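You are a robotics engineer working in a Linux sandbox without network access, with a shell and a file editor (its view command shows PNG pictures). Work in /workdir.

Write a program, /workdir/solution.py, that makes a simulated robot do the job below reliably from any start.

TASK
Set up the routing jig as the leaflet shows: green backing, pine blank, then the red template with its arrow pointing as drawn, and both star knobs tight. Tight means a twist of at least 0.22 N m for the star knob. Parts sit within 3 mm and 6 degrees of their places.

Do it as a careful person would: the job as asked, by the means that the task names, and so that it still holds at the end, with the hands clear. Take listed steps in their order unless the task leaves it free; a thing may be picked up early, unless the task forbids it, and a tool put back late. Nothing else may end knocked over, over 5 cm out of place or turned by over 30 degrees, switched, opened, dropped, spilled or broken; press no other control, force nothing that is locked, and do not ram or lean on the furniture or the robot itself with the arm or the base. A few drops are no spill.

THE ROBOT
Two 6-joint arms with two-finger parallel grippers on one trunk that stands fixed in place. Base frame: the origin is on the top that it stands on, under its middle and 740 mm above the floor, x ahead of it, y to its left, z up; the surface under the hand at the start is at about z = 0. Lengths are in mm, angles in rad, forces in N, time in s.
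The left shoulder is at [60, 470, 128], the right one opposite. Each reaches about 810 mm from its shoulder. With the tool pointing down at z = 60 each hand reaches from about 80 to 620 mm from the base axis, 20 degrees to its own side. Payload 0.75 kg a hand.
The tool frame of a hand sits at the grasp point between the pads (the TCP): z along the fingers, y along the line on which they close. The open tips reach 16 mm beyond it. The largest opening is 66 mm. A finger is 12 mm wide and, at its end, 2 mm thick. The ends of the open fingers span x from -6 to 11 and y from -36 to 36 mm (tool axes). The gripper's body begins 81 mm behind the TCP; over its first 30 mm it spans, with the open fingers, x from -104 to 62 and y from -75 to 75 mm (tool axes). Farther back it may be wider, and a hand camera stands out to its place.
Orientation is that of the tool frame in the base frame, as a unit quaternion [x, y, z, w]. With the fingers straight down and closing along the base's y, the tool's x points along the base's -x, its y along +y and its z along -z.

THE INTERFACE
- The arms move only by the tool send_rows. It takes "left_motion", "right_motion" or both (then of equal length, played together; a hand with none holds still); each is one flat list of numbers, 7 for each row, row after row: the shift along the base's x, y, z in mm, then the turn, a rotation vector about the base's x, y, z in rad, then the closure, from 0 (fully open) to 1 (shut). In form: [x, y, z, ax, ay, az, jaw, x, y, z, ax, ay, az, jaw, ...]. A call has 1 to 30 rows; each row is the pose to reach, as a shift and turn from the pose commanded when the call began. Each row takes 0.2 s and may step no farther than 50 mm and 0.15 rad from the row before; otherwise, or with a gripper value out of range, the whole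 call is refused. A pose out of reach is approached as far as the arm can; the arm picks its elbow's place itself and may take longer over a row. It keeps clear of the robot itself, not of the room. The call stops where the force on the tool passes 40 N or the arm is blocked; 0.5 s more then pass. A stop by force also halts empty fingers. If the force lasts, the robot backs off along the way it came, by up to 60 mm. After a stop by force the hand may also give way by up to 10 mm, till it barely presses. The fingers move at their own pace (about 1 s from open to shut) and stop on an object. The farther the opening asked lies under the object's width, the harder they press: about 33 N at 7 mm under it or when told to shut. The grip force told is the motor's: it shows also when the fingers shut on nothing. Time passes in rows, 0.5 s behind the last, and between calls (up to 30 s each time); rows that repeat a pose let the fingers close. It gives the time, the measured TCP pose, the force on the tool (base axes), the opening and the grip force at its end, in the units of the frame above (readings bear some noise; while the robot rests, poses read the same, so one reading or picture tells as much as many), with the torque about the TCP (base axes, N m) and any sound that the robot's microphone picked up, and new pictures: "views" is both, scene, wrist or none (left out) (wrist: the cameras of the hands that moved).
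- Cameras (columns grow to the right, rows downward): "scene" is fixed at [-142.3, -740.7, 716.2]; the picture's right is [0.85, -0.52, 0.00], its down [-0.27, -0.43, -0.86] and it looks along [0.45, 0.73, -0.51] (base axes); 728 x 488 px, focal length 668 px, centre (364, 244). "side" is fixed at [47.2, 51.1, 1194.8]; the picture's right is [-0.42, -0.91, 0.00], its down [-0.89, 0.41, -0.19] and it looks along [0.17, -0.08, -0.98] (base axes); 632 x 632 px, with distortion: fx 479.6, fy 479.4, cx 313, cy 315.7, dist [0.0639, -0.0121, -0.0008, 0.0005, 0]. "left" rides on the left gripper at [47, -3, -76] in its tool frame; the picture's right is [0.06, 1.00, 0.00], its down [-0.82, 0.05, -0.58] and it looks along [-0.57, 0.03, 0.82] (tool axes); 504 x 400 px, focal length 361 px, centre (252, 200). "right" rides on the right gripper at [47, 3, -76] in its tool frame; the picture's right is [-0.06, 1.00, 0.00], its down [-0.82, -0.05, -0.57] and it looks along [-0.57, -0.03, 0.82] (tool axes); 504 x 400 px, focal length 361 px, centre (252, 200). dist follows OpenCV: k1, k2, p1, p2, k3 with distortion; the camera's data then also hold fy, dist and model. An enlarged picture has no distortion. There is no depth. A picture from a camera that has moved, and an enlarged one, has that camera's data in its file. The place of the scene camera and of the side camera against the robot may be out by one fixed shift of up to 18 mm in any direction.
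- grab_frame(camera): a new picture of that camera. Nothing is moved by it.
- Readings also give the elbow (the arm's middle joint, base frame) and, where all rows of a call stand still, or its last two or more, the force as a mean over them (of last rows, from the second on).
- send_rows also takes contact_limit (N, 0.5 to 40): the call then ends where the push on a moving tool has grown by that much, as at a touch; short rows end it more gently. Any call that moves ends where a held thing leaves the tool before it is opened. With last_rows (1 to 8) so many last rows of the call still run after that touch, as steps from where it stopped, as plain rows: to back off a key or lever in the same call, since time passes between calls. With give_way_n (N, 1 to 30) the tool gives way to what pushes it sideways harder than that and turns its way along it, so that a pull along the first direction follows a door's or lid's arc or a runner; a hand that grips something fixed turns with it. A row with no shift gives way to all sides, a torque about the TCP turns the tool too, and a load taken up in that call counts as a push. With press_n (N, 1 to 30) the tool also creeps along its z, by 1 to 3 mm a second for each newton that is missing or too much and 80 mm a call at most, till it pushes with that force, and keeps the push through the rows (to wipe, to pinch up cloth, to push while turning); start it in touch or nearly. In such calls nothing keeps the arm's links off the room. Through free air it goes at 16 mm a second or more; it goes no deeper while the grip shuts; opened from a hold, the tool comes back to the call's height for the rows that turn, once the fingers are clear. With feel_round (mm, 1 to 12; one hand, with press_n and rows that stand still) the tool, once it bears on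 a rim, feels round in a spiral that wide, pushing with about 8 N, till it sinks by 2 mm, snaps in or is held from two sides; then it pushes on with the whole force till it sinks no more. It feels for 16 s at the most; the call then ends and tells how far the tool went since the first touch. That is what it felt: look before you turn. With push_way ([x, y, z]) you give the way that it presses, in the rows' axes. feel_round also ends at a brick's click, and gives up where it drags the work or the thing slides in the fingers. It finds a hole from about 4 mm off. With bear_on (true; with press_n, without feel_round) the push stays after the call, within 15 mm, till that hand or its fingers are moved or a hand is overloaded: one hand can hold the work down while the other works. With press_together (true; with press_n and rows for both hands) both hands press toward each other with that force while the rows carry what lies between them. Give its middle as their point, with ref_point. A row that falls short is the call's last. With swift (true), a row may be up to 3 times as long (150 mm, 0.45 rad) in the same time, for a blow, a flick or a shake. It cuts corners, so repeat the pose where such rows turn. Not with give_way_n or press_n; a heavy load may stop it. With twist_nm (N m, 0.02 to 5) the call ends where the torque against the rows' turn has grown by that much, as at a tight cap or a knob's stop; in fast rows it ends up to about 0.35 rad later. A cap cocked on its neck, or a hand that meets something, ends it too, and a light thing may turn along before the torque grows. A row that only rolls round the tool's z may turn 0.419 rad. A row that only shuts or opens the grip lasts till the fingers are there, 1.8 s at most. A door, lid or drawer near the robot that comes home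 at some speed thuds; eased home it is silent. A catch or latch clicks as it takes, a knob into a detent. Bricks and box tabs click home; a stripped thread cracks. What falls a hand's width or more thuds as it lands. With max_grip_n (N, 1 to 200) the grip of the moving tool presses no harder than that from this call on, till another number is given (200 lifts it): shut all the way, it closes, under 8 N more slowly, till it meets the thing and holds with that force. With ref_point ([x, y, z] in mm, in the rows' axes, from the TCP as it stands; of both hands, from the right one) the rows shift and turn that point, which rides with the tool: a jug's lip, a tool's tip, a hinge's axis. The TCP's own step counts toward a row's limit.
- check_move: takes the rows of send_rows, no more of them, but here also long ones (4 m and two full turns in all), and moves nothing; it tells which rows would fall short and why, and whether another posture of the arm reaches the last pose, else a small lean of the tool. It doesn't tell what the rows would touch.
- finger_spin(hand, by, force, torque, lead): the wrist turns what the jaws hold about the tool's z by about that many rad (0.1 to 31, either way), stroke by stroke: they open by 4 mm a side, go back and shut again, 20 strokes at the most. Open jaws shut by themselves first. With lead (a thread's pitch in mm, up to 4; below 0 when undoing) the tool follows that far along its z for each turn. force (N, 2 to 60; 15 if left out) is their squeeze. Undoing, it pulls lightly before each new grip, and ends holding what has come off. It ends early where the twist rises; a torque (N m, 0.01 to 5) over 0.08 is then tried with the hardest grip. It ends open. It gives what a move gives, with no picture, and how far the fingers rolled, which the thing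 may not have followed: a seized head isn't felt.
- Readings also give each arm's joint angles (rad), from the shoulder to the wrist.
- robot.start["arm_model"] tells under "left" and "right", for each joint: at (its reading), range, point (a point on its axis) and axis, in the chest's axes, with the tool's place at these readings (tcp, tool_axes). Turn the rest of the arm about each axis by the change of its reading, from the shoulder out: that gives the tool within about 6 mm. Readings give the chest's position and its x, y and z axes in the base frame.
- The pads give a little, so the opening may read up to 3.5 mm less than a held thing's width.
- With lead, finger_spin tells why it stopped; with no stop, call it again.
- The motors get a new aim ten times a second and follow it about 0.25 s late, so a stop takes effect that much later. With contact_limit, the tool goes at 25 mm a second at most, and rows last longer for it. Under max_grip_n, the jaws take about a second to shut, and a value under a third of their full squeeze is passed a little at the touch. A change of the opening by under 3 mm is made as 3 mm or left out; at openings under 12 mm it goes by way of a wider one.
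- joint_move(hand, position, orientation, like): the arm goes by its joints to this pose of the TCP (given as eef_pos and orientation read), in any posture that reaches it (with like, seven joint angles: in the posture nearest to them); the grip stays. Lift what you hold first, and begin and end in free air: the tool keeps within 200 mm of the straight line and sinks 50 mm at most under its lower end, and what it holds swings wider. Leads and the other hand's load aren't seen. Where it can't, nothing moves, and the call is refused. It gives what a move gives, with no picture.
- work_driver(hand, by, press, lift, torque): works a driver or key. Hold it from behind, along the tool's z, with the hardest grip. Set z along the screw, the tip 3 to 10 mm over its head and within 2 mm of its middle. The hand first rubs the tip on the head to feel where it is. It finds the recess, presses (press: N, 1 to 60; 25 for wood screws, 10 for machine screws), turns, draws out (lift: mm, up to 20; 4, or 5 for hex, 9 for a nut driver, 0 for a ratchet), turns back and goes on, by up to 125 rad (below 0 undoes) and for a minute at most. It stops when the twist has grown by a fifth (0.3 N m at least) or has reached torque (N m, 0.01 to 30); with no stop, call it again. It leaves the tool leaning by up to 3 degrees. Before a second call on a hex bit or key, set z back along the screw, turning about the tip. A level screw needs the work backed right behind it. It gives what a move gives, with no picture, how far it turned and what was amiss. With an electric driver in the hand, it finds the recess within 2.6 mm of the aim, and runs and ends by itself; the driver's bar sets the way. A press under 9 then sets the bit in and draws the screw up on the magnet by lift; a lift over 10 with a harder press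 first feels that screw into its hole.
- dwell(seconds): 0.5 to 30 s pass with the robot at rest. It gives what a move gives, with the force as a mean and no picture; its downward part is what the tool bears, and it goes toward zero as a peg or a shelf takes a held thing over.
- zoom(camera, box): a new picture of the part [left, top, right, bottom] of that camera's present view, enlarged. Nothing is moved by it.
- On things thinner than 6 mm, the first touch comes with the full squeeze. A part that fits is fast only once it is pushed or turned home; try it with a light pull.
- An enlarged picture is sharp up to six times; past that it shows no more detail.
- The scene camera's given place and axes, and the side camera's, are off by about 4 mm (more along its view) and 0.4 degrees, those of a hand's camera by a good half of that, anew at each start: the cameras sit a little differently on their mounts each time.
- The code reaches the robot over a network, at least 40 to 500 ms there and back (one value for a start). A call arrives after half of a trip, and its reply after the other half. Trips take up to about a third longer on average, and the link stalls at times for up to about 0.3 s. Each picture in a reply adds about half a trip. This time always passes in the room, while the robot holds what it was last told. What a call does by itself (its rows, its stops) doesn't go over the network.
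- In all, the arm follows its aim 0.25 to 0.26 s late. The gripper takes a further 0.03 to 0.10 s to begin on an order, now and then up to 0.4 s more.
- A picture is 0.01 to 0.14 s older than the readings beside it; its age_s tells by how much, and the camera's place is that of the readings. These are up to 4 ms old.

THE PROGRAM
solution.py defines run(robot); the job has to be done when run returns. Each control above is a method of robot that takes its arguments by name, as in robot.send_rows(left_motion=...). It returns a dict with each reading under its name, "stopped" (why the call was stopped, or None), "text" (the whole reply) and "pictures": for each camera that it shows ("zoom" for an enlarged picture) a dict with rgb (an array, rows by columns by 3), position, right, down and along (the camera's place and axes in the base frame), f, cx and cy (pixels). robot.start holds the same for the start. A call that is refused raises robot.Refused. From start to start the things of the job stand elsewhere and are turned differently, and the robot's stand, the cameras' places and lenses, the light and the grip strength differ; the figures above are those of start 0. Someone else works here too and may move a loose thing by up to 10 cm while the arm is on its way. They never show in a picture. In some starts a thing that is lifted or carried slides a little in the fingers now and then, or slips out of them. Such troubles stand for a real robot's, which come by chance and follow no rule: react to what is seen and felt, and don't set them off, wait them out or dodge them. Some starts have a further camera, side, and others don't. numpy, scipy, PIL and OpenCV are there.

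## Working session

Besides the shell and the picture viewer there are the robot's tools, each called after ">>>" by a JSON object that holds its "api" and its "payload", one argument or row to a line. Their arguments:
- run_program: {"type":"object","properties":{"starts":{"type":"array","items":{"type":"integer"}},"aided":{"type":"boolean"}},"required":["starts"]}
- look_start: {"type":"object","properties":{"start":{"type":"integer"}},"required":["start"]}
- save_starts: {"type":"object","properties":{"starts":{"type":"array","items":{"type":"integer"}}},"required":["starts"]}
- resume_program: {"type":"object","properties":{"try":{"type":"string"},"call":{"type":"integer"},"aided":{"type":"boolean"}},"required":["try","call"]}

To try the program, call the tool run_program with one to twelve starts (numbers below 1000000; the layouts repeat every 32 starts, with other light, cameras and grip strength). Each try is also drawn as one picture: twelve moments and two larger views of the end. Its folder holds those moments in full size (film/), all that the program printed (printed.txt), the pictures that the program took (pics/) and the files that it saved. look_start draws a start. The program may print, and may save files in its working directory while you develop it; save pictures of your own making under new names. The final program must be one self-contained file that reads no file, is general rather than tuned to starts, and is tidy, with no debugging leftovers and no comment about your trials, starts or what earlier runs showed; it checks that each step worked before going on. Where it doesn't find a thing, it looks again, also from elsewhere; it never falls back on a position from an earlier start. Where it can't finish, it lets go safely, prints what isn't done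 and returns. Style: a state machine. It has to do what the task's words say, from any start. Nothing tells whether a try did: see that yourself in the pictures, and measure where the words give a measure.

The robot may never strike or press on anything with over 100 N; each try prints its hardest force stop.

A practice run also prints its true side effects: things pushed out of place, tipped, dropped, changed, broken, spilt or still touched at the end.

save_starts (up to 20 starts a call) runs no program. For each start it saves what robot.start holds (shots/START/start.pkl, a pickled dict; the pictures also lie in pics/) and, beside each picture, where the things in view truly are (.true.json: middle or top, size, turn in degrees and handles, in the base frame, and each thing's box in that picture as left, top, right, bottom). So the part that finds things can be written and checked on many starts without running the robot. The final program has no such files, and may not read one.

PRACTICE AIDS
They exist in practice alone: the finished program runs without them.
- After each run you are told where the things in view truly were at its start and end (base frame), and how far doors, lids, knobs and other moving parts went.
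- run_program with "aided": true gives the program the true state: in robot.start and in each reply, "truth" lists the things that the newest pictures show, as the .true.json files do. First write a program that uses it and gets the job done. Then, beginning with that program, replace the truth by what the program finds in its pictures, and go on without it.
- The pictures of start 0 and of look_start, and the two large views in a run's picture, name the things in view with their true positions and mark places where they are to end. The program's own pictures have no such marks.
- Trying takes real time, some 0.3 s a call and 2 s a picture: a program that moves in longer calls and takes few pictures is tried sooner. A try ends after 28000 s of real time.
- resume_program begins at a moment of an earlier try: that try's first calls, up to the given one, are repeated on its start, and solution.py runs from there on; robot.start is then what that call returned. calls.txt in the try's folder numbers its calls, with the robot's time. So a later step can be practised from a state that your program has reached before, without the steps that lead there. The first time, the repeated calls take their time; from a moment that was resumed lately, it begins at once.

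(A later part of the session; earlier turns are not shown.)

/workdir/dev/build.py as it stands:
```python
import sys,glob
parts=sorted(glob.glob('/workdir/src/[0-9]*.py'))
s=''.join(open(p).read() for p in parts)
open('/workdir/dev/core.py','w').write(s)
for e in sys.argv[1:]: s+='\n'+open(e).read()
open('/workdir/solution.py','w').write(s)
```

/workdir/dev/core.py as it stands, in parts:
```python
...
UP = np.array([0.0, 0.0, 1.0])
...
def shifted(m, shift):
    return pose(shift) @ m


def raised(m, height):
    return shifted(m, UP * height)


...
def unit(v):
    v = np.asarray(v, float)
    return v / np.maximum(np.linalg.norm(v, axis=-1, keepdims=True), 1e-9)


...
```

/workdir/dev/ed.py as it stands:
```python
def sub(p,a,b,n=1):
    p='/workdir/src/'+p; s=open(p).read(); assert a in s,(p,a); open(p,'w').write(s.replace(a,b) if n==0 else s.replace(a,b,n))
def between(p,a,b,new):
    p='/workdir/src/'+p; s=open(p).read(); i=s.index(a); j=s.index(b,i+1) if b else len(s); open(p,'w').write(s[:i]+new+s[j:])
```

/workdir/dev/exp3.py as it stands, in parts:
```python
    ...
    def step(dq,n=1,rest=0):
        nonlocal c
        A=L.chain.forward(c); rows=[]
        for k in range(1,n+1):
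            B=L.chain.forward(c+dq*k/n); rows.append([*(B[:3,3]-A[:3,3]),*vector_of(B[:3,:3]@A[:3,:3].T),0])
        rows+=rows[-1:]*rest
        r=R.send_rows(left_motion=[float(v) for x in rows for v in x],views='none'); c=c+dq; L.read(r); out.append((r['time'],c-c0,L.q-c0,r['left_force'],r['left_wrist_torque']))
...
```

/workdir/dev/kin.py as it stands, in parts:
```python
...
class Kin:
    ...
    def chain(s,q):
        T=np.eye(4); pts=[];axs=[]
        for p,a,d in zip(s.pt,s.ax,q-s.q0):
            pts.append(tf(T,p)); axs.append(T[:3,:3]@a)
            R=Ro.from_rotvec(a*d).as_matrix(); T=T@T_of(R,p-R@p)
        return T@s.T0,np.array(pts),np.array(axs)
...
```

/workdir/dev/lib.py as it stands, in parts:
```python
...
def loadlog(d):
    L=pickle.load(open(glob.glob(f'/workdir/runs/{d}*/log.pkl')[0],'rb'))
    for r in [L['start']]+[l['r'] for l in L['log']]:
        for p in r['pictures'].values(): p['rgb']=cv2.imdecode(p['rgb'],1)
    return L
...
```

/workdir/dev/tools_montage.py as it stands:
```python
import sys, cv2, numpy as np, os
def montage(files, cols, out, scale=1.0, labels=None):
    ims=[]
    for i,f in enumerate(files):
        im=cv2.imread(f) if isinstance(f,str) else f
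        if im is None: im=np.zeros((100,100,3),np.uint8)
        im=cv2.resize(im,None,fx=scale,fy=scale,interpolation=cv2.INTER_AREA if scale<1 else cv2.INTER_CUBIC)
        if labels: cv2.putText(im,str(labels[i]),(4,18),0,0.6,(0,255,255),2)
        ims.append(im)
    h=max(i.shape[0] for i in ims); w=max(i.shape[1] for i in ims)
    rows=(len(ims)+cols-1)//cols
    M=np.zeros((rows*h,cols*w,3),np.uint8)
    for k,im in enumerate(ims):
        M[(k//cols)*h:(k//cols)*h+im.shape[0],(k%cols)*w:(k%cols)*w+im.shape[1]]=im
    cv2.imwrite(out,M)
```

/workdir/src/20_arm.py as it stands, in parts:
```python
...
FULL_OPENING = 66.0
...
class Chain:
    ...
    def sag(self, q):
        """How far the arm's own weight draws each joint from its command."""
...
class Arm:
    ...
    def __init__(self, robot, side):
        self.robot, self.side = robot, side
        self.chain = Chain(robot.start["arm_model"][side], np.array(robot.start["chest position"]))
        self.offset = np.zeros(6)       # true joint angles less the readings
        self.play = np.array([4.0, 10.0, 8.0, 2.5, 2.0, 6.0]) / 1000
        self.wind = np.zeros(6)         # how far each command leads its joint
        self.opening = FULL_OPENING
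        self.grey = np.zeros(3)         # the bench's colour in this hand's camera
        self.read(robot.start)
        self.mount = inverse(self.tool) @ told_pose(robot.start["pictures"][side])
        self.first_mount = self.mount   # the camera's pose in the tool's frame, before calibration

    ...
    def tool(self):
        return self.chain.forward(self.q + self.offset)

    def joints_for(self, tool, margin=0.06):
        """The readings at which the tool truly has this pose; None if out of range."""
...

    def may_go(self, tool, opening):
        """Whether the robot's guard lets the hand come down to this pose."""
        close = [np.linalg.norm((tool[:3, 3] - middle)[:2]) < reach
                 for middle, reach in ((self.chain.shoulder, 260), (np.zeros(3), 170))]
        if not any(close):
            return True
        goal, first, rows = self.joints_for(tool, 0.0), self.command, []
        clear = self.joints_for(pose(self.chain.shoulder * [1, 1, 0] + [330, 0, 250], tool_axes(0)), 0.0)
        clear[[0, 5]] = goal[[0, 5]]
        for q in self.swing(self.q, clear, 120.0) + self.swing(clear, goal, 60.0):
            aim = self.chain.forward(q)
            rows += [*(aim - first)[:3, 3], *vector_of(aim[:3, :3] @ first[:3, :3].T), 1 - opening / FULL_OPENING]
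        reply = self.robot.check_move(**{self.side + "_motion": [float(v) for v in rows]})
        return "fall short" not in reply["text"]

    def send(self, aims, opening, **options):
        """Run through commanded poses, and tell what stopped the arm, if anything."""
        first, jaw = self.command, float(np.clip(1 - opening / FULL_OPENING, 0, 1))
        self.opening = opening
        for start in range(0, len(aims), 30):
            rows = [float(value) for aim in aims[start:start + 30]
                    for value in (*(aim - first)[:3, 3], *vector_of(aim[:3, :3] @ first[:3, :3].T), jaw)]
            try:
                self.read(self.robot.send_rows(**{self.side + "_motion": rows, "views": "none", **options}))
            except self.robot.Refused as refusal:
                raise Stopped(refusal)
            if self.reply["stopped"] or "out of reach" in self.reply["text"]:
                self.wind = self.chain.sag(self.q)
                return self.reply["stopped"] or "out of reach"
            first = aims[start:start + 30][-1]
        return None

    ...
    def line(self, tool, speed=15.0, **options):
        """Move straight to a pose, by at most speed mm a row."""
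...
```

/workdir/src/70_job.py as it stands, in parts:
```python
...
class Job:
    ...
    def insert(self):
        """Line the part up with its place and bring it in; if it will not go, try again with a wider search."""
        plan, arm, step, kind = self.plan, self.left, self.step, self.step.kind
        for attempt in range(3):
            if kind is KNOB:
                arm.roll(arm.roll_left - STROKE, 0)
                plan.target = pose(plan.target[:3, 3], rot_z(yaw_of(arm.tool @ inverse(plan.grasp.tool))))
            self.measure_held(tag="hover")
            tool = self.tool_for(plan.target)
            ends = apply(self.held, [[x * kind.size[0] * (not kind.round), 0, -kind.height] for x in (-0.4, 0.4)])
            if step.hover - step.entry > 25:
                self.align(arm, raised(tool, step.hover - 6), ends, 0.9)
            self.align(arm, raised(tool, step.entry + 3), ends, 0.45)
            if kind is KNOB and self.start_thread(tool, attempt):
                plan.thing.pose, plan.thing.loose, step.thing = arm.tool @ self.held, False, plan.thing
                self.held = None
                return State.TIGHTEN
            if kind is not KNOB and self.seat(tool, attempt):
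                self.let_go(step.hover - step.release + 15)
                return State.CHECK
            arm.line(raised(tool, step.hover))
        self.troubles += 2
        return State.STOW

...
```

>>> {"api": "run_program", "payload": {
  "starts": [5,9,13,23,25,28,29,31]
}}

```text
start 5: the program ran to its end; ended at 934 s after 804 calls; force stops 0; side effects: none; picture: runs/021_start5/film.png
truly, at the start (base frame, mm): aluminum fence middle [163.0, 199.0, 18.0], turned 122.0 degrees; fiberboard backing middle [268.0, 523.0, 6.0], turned 12.0 degrees; pine blank middle [303.0, -114.0, 10.0], turned -7.0 degrees; arrow template middle [338.0, 374.0, 16.0], turned -10.0 degrees; stop peg middle [448.0, 256.0, 20.0], turned -95.0 degrees; spacer collar middle [87.0, 93.0, 5.0], turned 24.0 degrees; stop peg middle [197.0, -169.0, 20.0], turned -95.0 degrees; spacer collar middle [225.0, 268.0, 5.0], turned -177.0 degrees; star knob middle [179.0, 326.0, 12.0], turned 88.0 degrees; star knob middle [195.0, 68.0, 12.0], turned 41.0 degrees; peg holder middle [348.0, -10.0, 10.0], turned -90.0 degrees; cracked pane middle [358.0, -233.0, 67.0], turned 0.0 degrees; pane stand middle [358.0, -230.0, 15.0], turned 0.0 degrees; template rest middle [338.0, 374.0, 6.0], turned -10.0 degrees; thumb nut middle [282.0, -359.0, 149.0], turned -90.0 degrees; routing jig leaflet middle [587.0, 160.0, 133.0], turned -87.0 degrees
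truly, at the end (base frame, mm): aluminum fence middle [377.0, 195.0, 25.0], turned 90.0 degrees; fiberboard backing middle [337.0, 195.0, 24.0], turned -90.0 degrees; pine blank middle [337.0, 196.0, 39.0], turned -90.0 degrees; arrow template middle [338.0, 195.0, 53.0], turned -90.0 degrees; stop peg middle [303.0, 240.0, 24.0], turned -44.0 degrees; spacer collar middle [338.0, 116.0, 62.0], turned -23.0 degrees; stop peg middle [303.0, 150.0, 24.0], turned -73.0 degrees; spacer collar middle [338.0, 275.0, 62.0], turned -159.0 degrees; star knob middle [338.0, 116.0, 79.0], turned -103.0 degrees; star knob middle [338.0, 275.0, 79.0], turned -166.0 degrees; thumb nut middle [282.0, -359.0, 149.0], turned -90.0 degrees; lantern roof middle [328.0, -405.0, 165.0], turned -90.0 degrees; thumb nut middle [374.0, -451.0, 149.0], turned -90.0 degrees; amber pane middle [328.0, -359.0, 78.0], turned -180.0 degrees; amber pane middle [282.0, -405.0, 78.0], turned -90.0 degrees; lantern frame middle [328.0, -405.0, 76.0], turned -90.0 degrees
Stopped: out of reach
Stopped: out of reach
Stopped: out of reach
Stopped: out of reach
Stopped: out of reach
Stopped: out of reach
Stopped: out of reach
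Stopped: out of reach
Stopped: out of reach
Stopped: out of reach
Stopped: out of reach
Stopped: out of reach
The jig is set up.
The jig is set up.

start 9: the program ran to its end; ended at 792 s after 392 calls; force stops 0; side effects: none; picture: runs/021_start9/film.png
truly, at the start (base frame, mm): aluminum fence middle [187.0, 279.0, 18.0], turned -113.0 degrees; fiberboard backing middle [409.0, 490.0, 6.0], turned 142.0 degrees; pine blank middle [265.0, -117.0, 10.0], turned 6.0 degrees; arrow template middle [398.0, 378.0, 16.0], turned 0.0 degrees; stop peg middle [556.0, -69.0, 20.0], turned -77.0 degrees; spacer collar middle [229.0, 152.0, 5.0], turned 63.0 degrees; stop peg middle [205.0, 101.0, 20.0], turned -170.0 degrees; spacer collar middle [252.0, 307.0, 5.0], turned -151.0 degrees; star knob middle [127.0, 44.0, 12.0], turned -110.0 degrees; star knob middle [296.0, 81.0, 12.0], turned 82.0 degrees; cracked pane middle [408.0, -233.0, 67.0], turned 0.0 degrees; peg holder middle [398.0, -10.0, 10.0], turned -90.0 degrees; pane stand middle [408.0, -230.0, 15.0], turned 0.0 degrees; template rest middle [398.0, 378.0, 6.0], turned 0.0 degrees; amber pane middle [378.0, -359.0, 78.0], turned -180.0 degrees; lantern roof middle [378.0, -405.0, 165.0], turned -90.0 degrees
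truly, at the end (base frame, mm): aluminum fence middle [427.0, 195.0, 25.0], turned -90.0 degrees; fiberboard backing middle [387.0, 195.0, 24.0], turned 90.0 degrees; pine blank middle [388.0, 195.0, 39.0], turned 90.0 degrees; arrow template middle [388.0, 194.0, 53.0], turned -90.0 degrees; stop peg middle [353.0, 150.0, 24.0], turned -169.0 degrees; spacer collar middle [388.0, 275.0, 62.0], turned 83.0 degrees; stop peg middle [353.0, 240.0, 24.0], turned -90.0 degrees; spacer collar middle [388.0, 115.0, 62.0], turned -156.0 degrees; star knob middle [388.0, 116.0, 79.0], turned -51.0 degrees; star knob middle [388.0, 275.0, 79.0], turned 145.0 degrees; thumb nut middle [332.0, -359.0, 149.0], turned -90.0 degrees; lantern roof middle [378.0, -405.0, 165.0], turned -90.0 degrees; thumb nut middle [424.0, -451.0, 149.0], turned -90.0 degrees; amber pane middle [332.0, -405.0, 78.0], turned -90.0 degrees; amber pane middle [378.0, -359.0, 78.0], turned -180.0 degrees; lantern frame middle [378.0, -405.0, 76.0], turned -90.0 degrees
The jig is set up.
The jig is set up.

start 13: the program ran to its end; ended at 690 s after 371 calls; force stops 0; side effects: none; picture: runs/021_start13/film.png
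truly, at the start (base frame, mm): aluminum fence middle [473.0, -21.0, 18.0], turned -90.0 degrees; fiberboard backing middle [377.0, 502.0, 6.0], turned 1.0 degrees; pine blank middle [221.0, -112.0, 10.0], turned 0.0 degrees; arrow template middle [290.0, 404.0, 16.0], turned -1.0 degrees; stop peg middle [336.0, -92.0, 20.0], turned 77.0 degrees; spacer collar middle [419.0, 363.0, 5.0], turned 101.0 degrees; stop peg middle [443.0, 133.0, 20.0], turned -104.0 degrees; spacer collar middle [241.0, 158.0, 5.0], turned -148.0 degrees; star knob middle [189.0, 116.0, 12.0], turned -91.0 degrees; star knob middle [178.0, 204.0, 12.0], turned 73.0 degrees; peg holder middle [348.0, -10.0, 10.0], turned -90.0 degrees; cracked pane middle [358.0, -233.0, 67.0], turned 0.0 degrees; pane stand middle [358.0, -230.0, 15.0], turned 0.0 degrees; template rest middle [290.0, 404.0, 6.0], turned -1.0 degrees; routing jig leaflet middle [592.0, 195.0, 133.0], turned -90.0 degrees; amber pane middle [328.0, -359.0, 78.0], turned -180.0 degrees
truly, at the end (base frame, mm): aluminum fence middle [377.0, 195.0, 25.0], turned -90.0 degrees; fiberboard backing middle [337.0, 195.0, 24.0], turned -90.0 degrees; pine blank middle [337.0, 195.0, 39.0], turned -90.0 degrees; arrow template middle [338.0, 195.0, 53.0], turned -90.0 degrees; stop peg middle [303.0, 150.0, 24.0], turned -93.0 degrees; spacer collar middle [337.0, 274.0, 62.0], turned 113.0 degrees; stop peg middle [303.0, 240.0, 24.0], turned -134.0 degrees; spacer collar middle [338.0, 115.0, 62.0], turned -173.0 degrees; star knob middle [338.0, 275.0, 79.0], turned 77.0 degrees; star knob middle [338.0, 116.0, 79.0], turned -166.0 degrees; thumb nut middle [282.0, -359.0, 149.0], turned -90.0 degrees; lantern roof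 middle [328.0, -405.0, 165.0], turned -90.0 degrees; thumb nut middle [374.0, -451.0, 149.0], turned -90.0 degrees; amber pane middle [282.0, -405.0, 78.0], turned -90.0 degrees; amber pane middle [328.0, -359.0, 78.0], turned -180.0 degrees; lantern frame middle [328.0, -405.0, 76.0], turned -90.0 degrees
Stopped: out of reach
The jig is set up.
The jig is set up.

start 23: the program ran to its end; ended at 732 s after 394 calls; force stops 0; side effects: none; picture: runs/021_start23/film.png
truly, at the start (base frame, mm): aluminum fence middle [140.0, 158.0, 18.0], turned 51.0 degrees; fiberboard backing middle [338.0, 496.0, 6.0], turned -17.0 degrees; pine blank middle [360.0, -110.0, 10.0], turned 8.0 degrees; arrow template middle [255.0, 375.0, 16.0], turned 11.0 degrees; stop peg middle [438.0, 116.0, 20.0], turned -171.0 degrees; spacer collar middle [215.0, 26.0, 5.0], turned 139.0 degrees; stop peg middle [232.0, 169.0, 20.0], turned -167.0 degrees; spacer collar middle [174.0, 93.0, 5.0], turned 90.0 degrees; star knob middle [437.0, 251.0, 12.0], turned -177.0 degrees; star knob middle [197.0, -41.0, 12.0], turned -42.0 degrees; thumb nut middle [374.0, -451.0, 149.0], turned -90.0 degrees; lantern roof middle [328.0, -405.0, 165.0], turned -90.0 degrees; thumb nut middle [282.0, -359.0, 149.0], turned -90.0 degrees; amber pane middle [328.0, -359.0, 78.0], turned -180.0 degrees; amber pane middle [282.0, -405.0, 78.0], turned -90.0 degrees; lantern frame middle [328.0, -405.0, 76.0], turned -90.0 degrees
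truly, at the end (base frame, mm): aluminum fence middle [377.0, 195.0, 25.0], turned 90.0 degrees; fiberboard backing middle [338.0, 194.0, 24.0], turned -90.0 degrees; pine blank middle [337.0, 194.0, 39.0], turned -90.0 degrees; arrow template middle [338.0, 195.0, 53.0], turned -90.0 degrees; stop peg middle [303.0, 150.0, 24.0], turned -179.0 degrees; spacer collar middle [338.0, 116.0, 62.0], turned 159.0 degrees; stop peg middle [303.0, 240.0, 24.0], turned 164.0 degrees; spacer collar middle [338.0, 274.0, 62.0], turned 128.0 degrees; star knob middle [338.0, 116.0, 79.0], turned 118.0 degrees; star knob middle [338.0, 275.0, 79.0], turned 132.0 degrees; thumb nut middle [282.0, -359.0, 149.0], turned -90.0 degrees; lantern roof middle [328.0, -405.0, 165.0], turned -90.0 degrees; thumb nut middle [374.0, -451.0, 149.0], turned -90.0 degrees; amber pane middle [328.0, -359.0, 78.0], turned -180.0 degrees; amber pane middle [282.0, -405.0, 78.0], turned -90.0 degrees; lantern frame middle [328.0, -405.0, 76.0], turned -90.0 degrees
Stopped: stopped in row 4 (left hand): the held thing left the tool; the commanded pose is now the measured one
The jig is set up.
The jig is set up.

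start 25: the program ran to its end; ended at 703 s after 399 calls; force stops 0; side effects: none; picture: runs/021_start25/film.png
truly, at the start (base frame, mm): aluminum fence middle [457.0, -114.0, 18.0], turned -94.0 degrees; fiberboard backing middle [432.0, 500.0, 6.0], turned 174.0 degrees; pine blank middle [331.0, -108.0, 10.0], turned 6.0 degrees; arrow template middle [280.0, 419.0, 16.0], turned 1.0 degrees; stop peg middle [159.0, 69.0, 20.0], turned 17.0 degrees; spacer collar middle [439.0, 329.0, 5.0], turned 51.0 degrees; stop peg middle [434.0, 235.0, 20.0], turned 57.0 degrees; spacer collar middle [167.0, 313.0, 5.0], turned -153.0 degrees; star knob middle [205.0, 217.0, 12.0], turned 153.0 degrees; star knob middle [98.0, 214.0, 12.0], turned -102.0 degrees; peg holder middle [348.0, -10.0, 10.0], turned -90.0 degrees; cracked pane middle [358.0, -233.0, 67.0], turned 0.0 degrees; routing jig leaflet middle [589.0, 110.0, 133.0], turned -89.0 degrees; pane stand middle [358.0, -230.0, 15.0], turned 0.0 degrees; template rest middle [280.0, 419.0, 6.0], turned 1.0 degrees; amber pane middle [328.0, -359.0, 78.0], turned -180.0 degrees
truly, at the end (base frame, mm): aluminum fence middle [377.0, 195.0, 25.0], turned -90.0 degrees; fiberboard backing middle [338.0, 195.0, 24.0], turned 90.0 degrees; pine blank middle [337.0, 197.0, 39.0], turned 90.0 degrees; arrow template middle [338.0, 195.0, 53.0], turned -90.0 degrees; stop peg middle [303.0, 150.0, 24.0], turned 32.0 degrees; spacer collar middle [338.0, 275.0, 62.0], turned -22.0 degrees; stop peg middle [303.0, 240.0, 24.0], turned 15.0 degrees; spacer collar middle [339.0, 116.0, 62.0], turned -154.0 degrees; star knob middle [338.0, 275.0, 79.0], turned -43.0 degrees; star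 knob middle [338.0, 116.0, 79.0], turned 15.0 degrees; thumb nut middle [282.0, -359.0, 149.0], turned -90.0 degrees; lantern roof middle [328.0, -405.0, 165.0], turned -90.0 degrees; thumb nut middle [374.0, -451.0, 149.0], turned -90.0 degrees; amber pane middle [282.0, -405.0, 78.0], turned -90.0 degrees; amber pane middle [328.0, -359.0, 78.0], turned -180.0 degrees; lantern frame middle [328.0, -405.0, 76.0], turned -90.0 degrees
The jig is set up.
The jig is set up.

start 28: the program ran to its end; ended at 779 s after 367 calls; force stops 0; side effects: none; picture: runs/021_start28/film.png
truly, at the start (base frame, mm): aluminum fence middle [359.0, -25.0, 27.0], turned 7.0 degrees; fiberboard backing middle [397.0, 499.0, 6.0], turned -30.0 degrees; pine blank middle [507.0, -164.0, 10.0], turned -144.0 degrees; arrow template middle [348.0, 378.0, 16.0], turned 0.0 degrees; stop peg middle [177.0, 178.0, 20.0], turned -180.0 degrees; spacer collar middle [465.0, 379.0, 5.0], turned 79.0 degrees; stop peg middle [159.0, 270.0, 20.0], turned 114.0 degrees; spacer collar middle [460.0, 194.0, 5.0], turned -169.0 degrees; star knob middle [201.0, 383.0, 12.0], turned 77.0 degrees; star knob middle [120.0, 128.0, 12.0], turned -46.0 degrees; thumb nut middle [374.0, -451.0, 149.0], turned -90.0 degrees; lantern roof middle [328.0, -405.0, 165.0], turned -90.0 degrees; thumb nut middle [282.0, -359.0, 149.0], turned -90.0 degrees; amber pane middle [328.0, -359.0, 78.0], turned -180.0 degrees; amber pane middle [282.0, -405.0, 78.0], turned -90.0 degrees; lantern frame middle [328.0, -405.0, 76.0], turned -90.0 degrees
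truly, at the end (base frame, mm): aluminum fence middle [377.0, 195.0, 25.0], turned -90.0 degrees; fiberboard backing middle [338.0, 193.0, 24.0], turned -89.0 degrees; pine blank middle [337.0, 196.0, 39.0], turned -90.0 degrees; arrow template middle [338.0, 195.0, 53.0], turned -90.0 degrees; stop peg middle [303.0, 240.0, 24.0], turned 166.0 degrees; spacer collar middle [338.0, 116.0, 62.0], turned -173.0 degrees; stop peg middle [303.0, 150.0, 24.0], turned 128.0 degrees; spacer collar middle [338.0, 274.0, 62.0], turned -67.0 degrees; star knob middle [338.0, 275.0, 79.0], turned -170.0 degrees; star knob middle [338.0, 116.0, 79.0], turned 76.0 degrees; thumb nut middle [282.0, -359.0, 149.0], turned -90.0 degrees; lantern roof middle [328.0, -405.0, 165.0], turned -90.0 degrees; thumb nut middle [374.0, -451.0, 149.0], turned -90.0 degrees; amber pane middle [282.0, -405.0, 78.0], turned -90.0 degrees; amber pane middle [328.0, -359.0, 78.0], turned -180.0 degrees; lantern frame middle [328.0, -405.0, 76.0], turned -90.0 degrees
The jig is set up.
The jig is set up.

start 29: the program ran to its end; ended at 618 s after 342 calls; force stops 0; side effects: none; picture: runs/021_start29/film.png
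truly, at the start (base frame, mm): aluminum fence middle [415.0, 8.0, 27.0], turned -100.0 degrees; fiberboard backing middle [346.0, 547.0, 6.0], turned 12.0 degrees; pine blank middle [206.0, 67.0, 10.0], turned 13.0 degrees; arrow template middle [383.0, 457.0, 16.0], turned -2.0 degrees; stop peg middle [294.0, 216.0, 20.0], turned 156.0 degrees; spacer collar middle [225.0, 451.0, 5.0], turned 26.0 degrees; stop peg middle [257.0, 292.0, 20.0], turned 69.0 degrees; spacer collar middle [475.0, 375.0, 5.0], turned 50.0 degrees; star knob middle [198.0, 373.0, 12.0], turned -102.0 degrees; star knob middle [296.0, -42.0, 12.0], turned 3.0 degrees; thumb nut middle [424.0, -401.0, 149.0], turned -90.0 degrees; lantern roof middle [378.0, -355.0, 165.0], turned -90.0 degrees; amber pane middle [378.0, -401.0, 78.0], turned 0.0 degrees; amber pane middle [332.0, -355.0, 78.0], turned -90.0 degrees; lantern frame middle [378.0, -355.0, 76.0], turned -90.0 degrees; scrap tray middle [408.0, -590.0, 13.0], turned -90.0 degrees
truly, at the end (base frame, mm): aluminum fence middle [427.0, 245.0, 25.0], turned -90.0 degrees; fiberboard backing middle [388.0, 246.0, 24.0], turned -89.0 degrees; pine blank middle [388.0, 244.0, 39.0], turned -90.0 degrees; arrow template middle [388.0, 244.0, 53.0], turned -90.0 degrees; stop peg middle [353.0, 200.0, 24.0], turned 149.0 degrees; spacer collar middle [388.0, 324.0, 62.0], turned 9.0 degrees; stop peg middle [353.0, 290.0, 24.0], turned 124.0 degrees; spacer collar middle [388.0, 166.0, 62.0], turned -23.0 degrees; star knob middle [388.0, 325.0, 79.0], turned 21.0 degrees; star knob middle [388.0, 166.0, 79.0], turned 144.0 degrees; thumb nut middle [332.0, -309.0, 149.0], turned -90.0 degrees; lantern roof middle [378.0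, -355.0, 165.0], turned -90.0 degrees; thumb nut middle [424.0, -401.0, 149.0], turned -90.0 degrees; amber pane middle [332.0, -355.0, 78.0], turned -90.0 degrees; amber pane middle [378.0, -401.0, 78.0], turned 0.0 degrees; lantern frame middle [378.0, -355.0, 76.0], turned -90.0 degrees
The jig is set up.
The jig is set up.

start 31: the program ran to its end; ended at 753 s after 399 calls; force stops 0; side effects: none; picture: runs/021_start31/film.png
truly, at the start (base frame, mm): aluminum fence middle [122.0, 155.0, 18.0], turned -2.0 degrees; fiberboard backing middle [382.0, 537.0, 6.0], turned -10.0 degrees; pine blank middle [378.0, -123.0, 10.0], turned 163.0 degrees; arrow template middle [345.0, 385.0, 16.0], turned -5.0 degrees; stop peg middle [324.0, 58.0, 20.0], turned 29.0 degrees; spacer collar middle [222.0, 72.0, 5.0], turned -71.0 degrees; stop peg middle [107.0, -24.0, 20.0], turned -178.0 degrees; spacer collar middle [169.0, 362.0, 5.0], turned 2.0 degrees; star knob middle [239.0, 245.0, 12.0], turned 28.0 degrees; star knob middle [163.0, 232.0, 12.0], turned -178.0 degrees; thumb nut middle [374.0, -451.0, 149.0], turned -90.0 degrees; lantern roof middle [328.0, -405.0, 165.0], turned -90.0 degrees; thumb nut middle [282.0, -359.0, 149.0], turned -90.0 degrees; amber pane middle [328.0, -359.0, 78.0], turned -180.0 degrees; amber pane middle [282.0, -405.0, 78.0], turned -90.0 degrees; lantern frame middle [328.0, -405.0, 76.0], turned -90.0 degrees
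truly, at the end (base frame, mm): aluminum fence middle [377.0, 195.0, 25.0], turned 90.0 degrees; fiberboard backing middle [338.0, 196.0, 24.0], turned -91.0 degrees; pine blank middle [336.0, 196.0, 39.0], turned 90.0 degrees; arrow template middle [338.0, 195.0, 53.0], turned -90.0 degrees; stop peg middle [303.0, 240.0, 24.0], turned 8.0 degrees; spacer collar middle [338.0, 274.0, 62.0], turned -50.0 degrees; stop peg middle [302.0, 150.0, 24.0], turned 45.0 degrees; spacer collar middle [338.0, 115.0, 62.0], turned 4.0 degrees; star knob middle [338.0, 116.0, 79.0], turned 140.0 degrees; star knob middle [338.0, 275.0, 79.0], turned -38.0 degrees; thumb nut middle [282.0, -359.0, 149.0], turned -90.0 degrees; lantern roof middle [328.0, -405.0, 165.0], turned -90.0 degrees; thumb nut middle [374.0, -451.0, 149.0], turned -90.0 degrees; amber pane middle [282.0, -405.0, 78.0], turned -90.0 degrees; amber pane middle [328.0, -359.0, 78.0], turned -180.0 degrees; lantern frame middle [328.0, -405.0, 76.0], turned -90.0 degrees
The jig is set up.
The jig is set up.
```

```bash
cd /workdir; python3 dev/brief.py 021 | sed 's/ p([0-2]\.[0-9] -\?[0-2]\.[0-9] [0-4]° s\(0\.[7-9].\|1.00\))//g; s/!!out of reach!! RECOVER/OOR/g' | cut -c1-330
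```

```text
== 021_start13
   0 None: SURVEY [r7.5]
  81 fence: SET_DOWN [l0.2] held(-5 0 1 2° s0.92) held(4 -0 3 -4° s1.00) r-0 [l0.1]
 163 left peg: near(s0.57 0.4) r-1 [l1.2]
 196 right peg: near(s0.67 1.1) held(0 0 0 -6° s0.88) r2 p(0.7 4.2 0° s0.70) p(0.7 -2.8 1° s0.62) [l1.1]
 253 backing: r22 [r6.1]
 287 blank: SET_DOWN [l0.9] r4 [l1.1]
 353 template: r1 [l1.0]
 397 left collar: r1 [l1.1]
 425 right collar: r-1 [l0.1]
 456 left knob: pull OOR pull...... 0.35 0.42 0.50. [l0.1]
 578 right knob: pull...... 0.38 0.42 0.50.
 668 None: FINISH
RETWIST
 672 left knob: 0.74.
 686 None: FINISH
== 021_start23
   0 None: SURVEY [l0.2]
  79 fence: held(-5 -0 -0 3° s0.98) r-0 [l0.1]
 146 left peg: near(s0.65 0.6) r15 held(-1 -0 1 -6° s0.77) r0 [l0.0]
 209 right peg: near(s0.65 0.3) r14 r-1 [l1.0]
 271 backing: !!stopped in row 4 (left hand): the held thing left the tool; th!! RECOVER SEARCH [l0.8] r22 [r6.1]
 338 blank: SET_DOWN [l0.9] r5 [l1.1]
 406 template: r2 [l1.0]
 436 left collar: r-0 [l1.0]
 467 right collar: r1 [l0.1]
 503 left knob: pull...... 0.32 0.33 0.31 0.59. [l0.7]
 605 right knob: held(-0 -0 4 5° s0.74) pull...... 0.33 0.43 0.49.
 712 None: FINISH
RETWIST
 715 left knob: 0.68.
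 728 None: FINISH
== 021_start25
   0 None: SURVEY [r5.2]
  82 fence: SET_DOWN held(4 0 0 -2° s0.75) [l0.1] near(s1.00 4.1) r-1 [l0.1]
 167 left peg: near(s0.69 0.3) r-1 [l0.6]
 217 right peg: held(2 -0 -4 0° s0.84) held(1 0 -1 -7° s0.86) r4 [l1.0]
 253 backing: r24 [r6.0]
 287 blank: SET_DOWN [l0.8] r4 [l1.1]
 361 template: r1 [l1.1]
 404 left collar: r0 [l1.8]
 434 right collar: held(-0 0 4 -12° s0.72) r1 [l0.1]
 480 left knob: pull...... 0.28 0.34 0.42 0.47. [l6.6]
 572 right knob: SET_DOWN [l0.0] pull...... 0.31 0.42 0.46.
 682 None: FINISH
RETWIST
 685 left knob: 0.72.
 700 None: FINISH
== 021_start28
   0 None: SURVEY [l1.8]
  92 fence: r-0 [l0.1]
 166 left peg: near(s0.66 0.4) r-1 [l0.5]
 210 right peg: near(s0.59 0.7) r1 [l1.0]
 242 backing: r21 [r5.8]
 301 blank: SET_DOWN [l0.8] r4 [l1.1]
 390 template: r2 [l1.1]
 439 left collar: r-1 [l1.2]
 482 right collar: r-0 [l1.5]
 521 left knob: pull...... 0.29 0.22 0.39 0.44 0.51. [l6.6]
 623 right knob: SET_DOWN [l0.0] pull...... 0.33 0.41 0.52.
 754 None: FINISH
RETWIST
 759 left knob: 0.73.
 774 None: FINISH
== 021_start29
   0 None: SURVEY [l0.3]
  80 fence: r-1 [l0.1]
 134 left peg: near(s0.59 0.7) held(-0 0 0 -6° s0.83) r-1 [l0.0]
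 171 right peg: near(s0.62 0.8) held(0 0 -2 -7° s0.85) r2 [l1.1]
 207 backing: r23 [l0.9]
 239 blank: r5 [l1.1]
 278 template: r2 [l1.0]
 318 left collar: r-1 [l1.1]
 365 right collar: r0 [l0.0]
 406 left knob: pull...... 0.38 0.45 0.54. [l0.0]
 498 right knob: pull...... 0.38 0.42 0.53.
 595 None: FINISH
RETWIST
 598 left knob: 0.41 0.80.
 614 None: FINISH
== 021_start31
   0 None: SURVEY [l1.6]
  88 fence: r-0 [l0.1]
 147 left peg: near(s0.65 0.3) r-1 [l1.7]
 187 right peg: r-0 [l16.8]
 228 backing: SET_DOWN [l1.6] r22 [r6.5]
 298 blank: near(s0.23 3.0) SEARCH [r7.6] SET_DOWN [l0.9] held(-4 -0 -0 2° s0.95) r0 [l1.1]
 412 template: r1 [l1.0]
 455 left collar: r0 [l2.6]
 493 right collar: r-0 [l0.0]
 536 left knob: pull...... 0.29 0.35 0.37 0.49. [l0.1]
 633 right knob: pull...... 0.28 0.38 0.52.
 730 None: FINISH
RETWIST
 734 left knob: 0.52.
 749 None: FINISH
== 021_start5
   0 None: SURVEY [l0.1]
  82 fence: r-4 [l0.2]
 138 left peg: near(s0.60 0.4) r15 r-1 [l1.4]
 204 right peg: r-1 [l14.6]
 256 backing: OOR [l14.6] OOR [l14.7] OOR [l14.7] OOR [l14.6] OOR [l14.7] OOR [l14.7] OOR [l14.7] OOR [l14.7] OOR [l14.7] OOR [l14.7] OOR [l14.7] OOR [l12.0] DRAG dragged [-13.74  -2.69   0.  ] [-7.51 -1.66  0.  ] [3.3 1.8 5.3] SEARCH [l14.3] held(-0 1 0 -0° s0.96) SET_DOWN [l2.3] r22 [r6.2]
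 496 blank: SET_DOWN [l0.9] r5 [l1.1]
 567 template: r2 [l1.0]
 615 left collar: r-1 [l2.7]
 658 right collar: r0 [l0.0]
 703 left knob: pull...... 0.21 0.29 0.26 0.50. [l6.5]
 797 right knob: SET_DOWN [l0.0] pull...... 0.28 0.36 0.45.
 912 None: FINISH
RETWIST
 916 left knob: 0.64.
 930 None: FINISH
== 021_start9
   0 None: SURVEY [l0.8]
  90 fence: r-1 [l0.1]
 143 left peg: r-2 [r6.3]
 202 right peg: SET_DOWN [l0.0] near(s0.67 0.7) r-2 [l0.9]
 280 backing: r22 [r6.0]
 342 blank: SET_DOWN [l0.8] r5 [l1.1]
 417 template: r0 [l1.0]
 468 left collar: held(-2 -0 -1 11° s0.85) r6 [l1.0]
 504 right collar: r1 [l0.1]
 535 left knob: pull...... 0.36 0.41 0.44 0.54. [l6.6]
 641 right knob: SET_DOWN [l0.0] pull...... 0.28 0.37 0.49.
 768 None: FINISH
RETWIST
 773 left knob: 0.73.
 788 None: FINISH
```

```bash
cd /workdir/dev; rm retwist; cat > oor.py <<'EOF'
from lib import *; import sys,re
for run in sys.argv[1:]:
    L=loadlog(run); n=0
    for i,l in enumerate(L['log']):
        t=l['r']['text']
        if l['name']=='send_rows' and 'out of reach' in t:
            side='left' if 'left_motion' in l['args'] else 'right'
            rows=np.array(l['args'][side+'_motion']).reshape(-1,7)
            print(run,i,len(rows),np.round(rows[-1],2),l['r'][side+'_eef_pos'],l['r'][side+'_joint angles']); print('   ',[x for x in t.split('\n') if 'reach' in x]); n+=1
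            if n>1: break
EOF
python3 oor.py 021_start5 021_start13; grep -n -m1 -B14 STOPPED ../runs/021_start5/out.txt | cut -c1-160;  grep -n -m1 -B8 -A12 STOPPED ../runs/021_start13/out.txt | cut -c1-160
```

```text
021_start5 157 4 [  5.71   4.22 -23.92   0.     0.    -0.     0.  ] [259.8, 520.9, 19.0] [-0.166, -0.337, 0.0, 2.716, -0.161, 0.562, -2.82]
    ["left hand out of reach, approached as far as the arm can: row 2 (row 2: the arm would meet the robot's body; short by 4.0 mm and 0.0 rad)"]
021_start5 190 5 [  6.43   4.72 -22.87   0.01  -0.     0.     0.  ] [258.7, 521.0, 18.3] [-0.166, -0.337, 0.0, 2.721, -0.169, 0.553, -2.806]
    ["left hand out of reach, approached as far as the arm can: row 5 (row 5: the arm would meet the robot's body; short by 4.0 mm and 0.017 rad)"]
021_start13 282 9 [-2.    3.82  1.26  0.05  0.02 -0.53  1.  ] [339.0, 268.6, 110.2] [0.656, 0.009, 0.0, 1.967, -0.059, 1.136, -3.046]
    ['left hand out of reach, approached as far as the arm can: row 3 (row 3: joint 6 at its end (1 is at the shoulder); short by 1.0 mm and 0.07 rad)']
105-held [-1.17  0.14  0.7   0.13  0.9   0.  ] s0.70 n0.64 m12.2 w 10.6
106-reached [ 1.7   0.65 -0.89  0.25 -0.83 -0.73] [-1.  2. 12.]
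107-STATE CHECK right peg t 255.1
108-   call 114
109-placed right peg [ 0.79 -0.31 -0.16] 0.6 deg s0.75 n1.00
110-STATE CHOOSE right peg t 256.3
111-   call 116
112-plan left 14.56 False [278. 521.  12.] [6.  0.  7.8] [330. 510.  12.]
113-STATE APPROACH backing t 256.3
114-   call 152
115-near [ 0.14  0.03 -0.1   0.07  0.16  0.01] s0.94 n0.64
116-STATE GRASP backing t 267.6
117-   call 154
118-align 2 [-0.47 -0.52 -1.51] 0.75 [ 1. -0. -2.]
119:STOPPED out of reach
317-STATE INSERT left knob t 471.5
318-   call 269
319-held [-0.1   0.01  0.14 -0.09  0.14 -0.56] s0.72 n0.60 m13.4 w 31.0
320-held [-0.35  0.01  0.58 -0.24  0.77 -0.26] s0.70 n0.61 m13.4 w 31.0
321-held [-0.36  0.01  0.59 -0.34  0.78 -0.31] s0.70 n0.61 m13.4 w 31.0
322-align 7 [0.68 0.33 0.17] 0.72 [-1.  1. -0.]
323-down 2 [ 2.72 -0.17  8.44] [-1.  2. 12.]
324-pull [ 2.12 -3.66 10.44] [ 1.51 -0.75  8.89] [ 1. -1. -0.]
325:STOPPED out of reach
326-STATE RECOVER left knob t 492.3
327-   call 283
328-STATE CARRY left knob t 494.9
329-   call 285
330-STATE INSERT left knob t 506.9
331-   call 287
332-held [-0.05  0.    0.12 -0.04  0.15  0.17] s0.72 n0.60 m14.4 w 31.0
333-held [-0.22  0.    0.41 -0.17  0.82  0.28] s0.75 n0.61 m15.1 w 31.0
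334-held [-0.23  0.    0.4  -0.19  0.82  0.3 ] s0.75 n0.61 m14.9 w 31.0
335-align 1 [ 0.21  0.43 -0.53] 0.45 [-1.  1. -1.]
336-down 2 [ 1.51 -0.73  8.15] [-2.  3. 11.]
337-pull [ 0.24 -2.    6.58] [0.04 0.05 0.44] [  4.  -2. -20.]
```

```bash
cd /workdir/dev; cat > slip.py <<'EOF'
from lib import *; import sys,re
for run in sys.argv[1:]:
    L=loadlog(run)
    for i,l in enumerate(L['log']):
        if l['name']=='send_rows' and 'left the tool' in (l['r']['stopped'] or ''):
            side='left' if 'left_motion' in l['args'] else 'right'
            rows=np.array(l['args'][side+'_motion']).reshape(-1,7)
            for j in range(i-4,i+1):
                r=L['log'][j]['r']; print(run,j,L['log'][j]['name'],r.get('time'),r.get(side+'_eef_pos'),r.get(side+'_grip_width'))
            print(np.round(rows[:5,:3])); print([x for x in l['r']['text'].split('\n') if 'sound' in x or 'hear' in x or 'thud' in x])
EOF
python3 slip.py 019_start7 021_start23; grep -A12 STOPPED ../runs/021_start23/out.txt | cut -c1-140 | grep "stock\|plan"
cat > /tmp/e.py <<'EOF'
from ed import *
f='70_job.py'
sub(f,'            arm.line(raised(tool, step.hover))\n','            arm.line(raised(arm.tool, step.hover - step.entry))\n')
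f='20_arm.py'
between(f,'    def may_go(','        clear = self.joints_for(','''    def may_go(self, tool, opening):
        """Whether the robot's guard lets the hand come down to this pose, and a little beyond."""
        ways = [(middle - tool[:3, 3]) * [1, 1, 0] for middle in (self.chain.shoulder, np.zeros(3))]
        close = [way for way, reach in zip(ways, (260, 170)) if np.linalg.norm(way) < reach]
        if not close:
            return True
        goal = self.joints_for(shifted(tool, self.caution * (unit(close[0]) - UP)), 0.0)
        if goal is None:
            return False
        first, rows = self.command, []
''')
sub(f,'''                self.wind = self.chain.sag(self.q)
                return self.reply["stopped"] or "out of reach"''','''                self.wind = self.chain.sag(self.q)
                self.caution += 3 * ("robot's body" in self.reply["text"])
                return self.reply["stopped"] or "out of reach"''')
sub(f,'''        self.opening = FULL_OPENING
        self.grey''','''        self.caution = 4.0              # the room kept from where the robot's guard steps in
        self.opening = FULL_OPENING
        self.grey''')
EOF
PYTHONPATH=. python3 /tmp/e.py; cd ..; python3 dev/build.py dev/logger.py dev/devrun.py
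```

```text
019_start7 89 send_rows 211.4 [440.4, 268.7, 16.3] 10.8
019_start7 90 send_rows 212.9 [439.1, 269.6, 29.2] 10.8
019_start7 91 send_rows 214.6 [441.9, 268.7, 57.5] 10.8
019_start7 92 grab_frame None None None
019_start7 93 send_rows 217.4 [424.0, 256.1, 131.6] 0.0
[[  1.  -0.  41.]
 [  0.   1.  77.]
 [  0.   1.  77.]
 [-33. -16.  72.]
 [-63. -28.  71.]]
[]
021_start23 138 send_rows 279.5 [339.0, 493.6, 18.5] 66.0
021_start23 139 send_rows 280.7 [339.4, 493.5, 19.2] 66.0
021_start23 140 send_rows 282.1 [339.3, 493.6, 19.2] 55.1
021_start23 141 send_rows 283.3 [339.2, 493.4, 34.1] 55.1
021_start23 142 send_rows 284.7 [341.5, 492.8, 59.5] 31.0
[[ 0.  1. 13.]
 [ 1.  1. 26.]
 [ 1.  1. 26.]
 [-3.  0. 21.]]
[]
stock backing [(array([341.2, 491.9,   6. ]), 0)] [(0.95, 65)]
plan left 0.85 True [341. 492.  12.] [3.3 0.  8.2] [339. 195.  30.]
```

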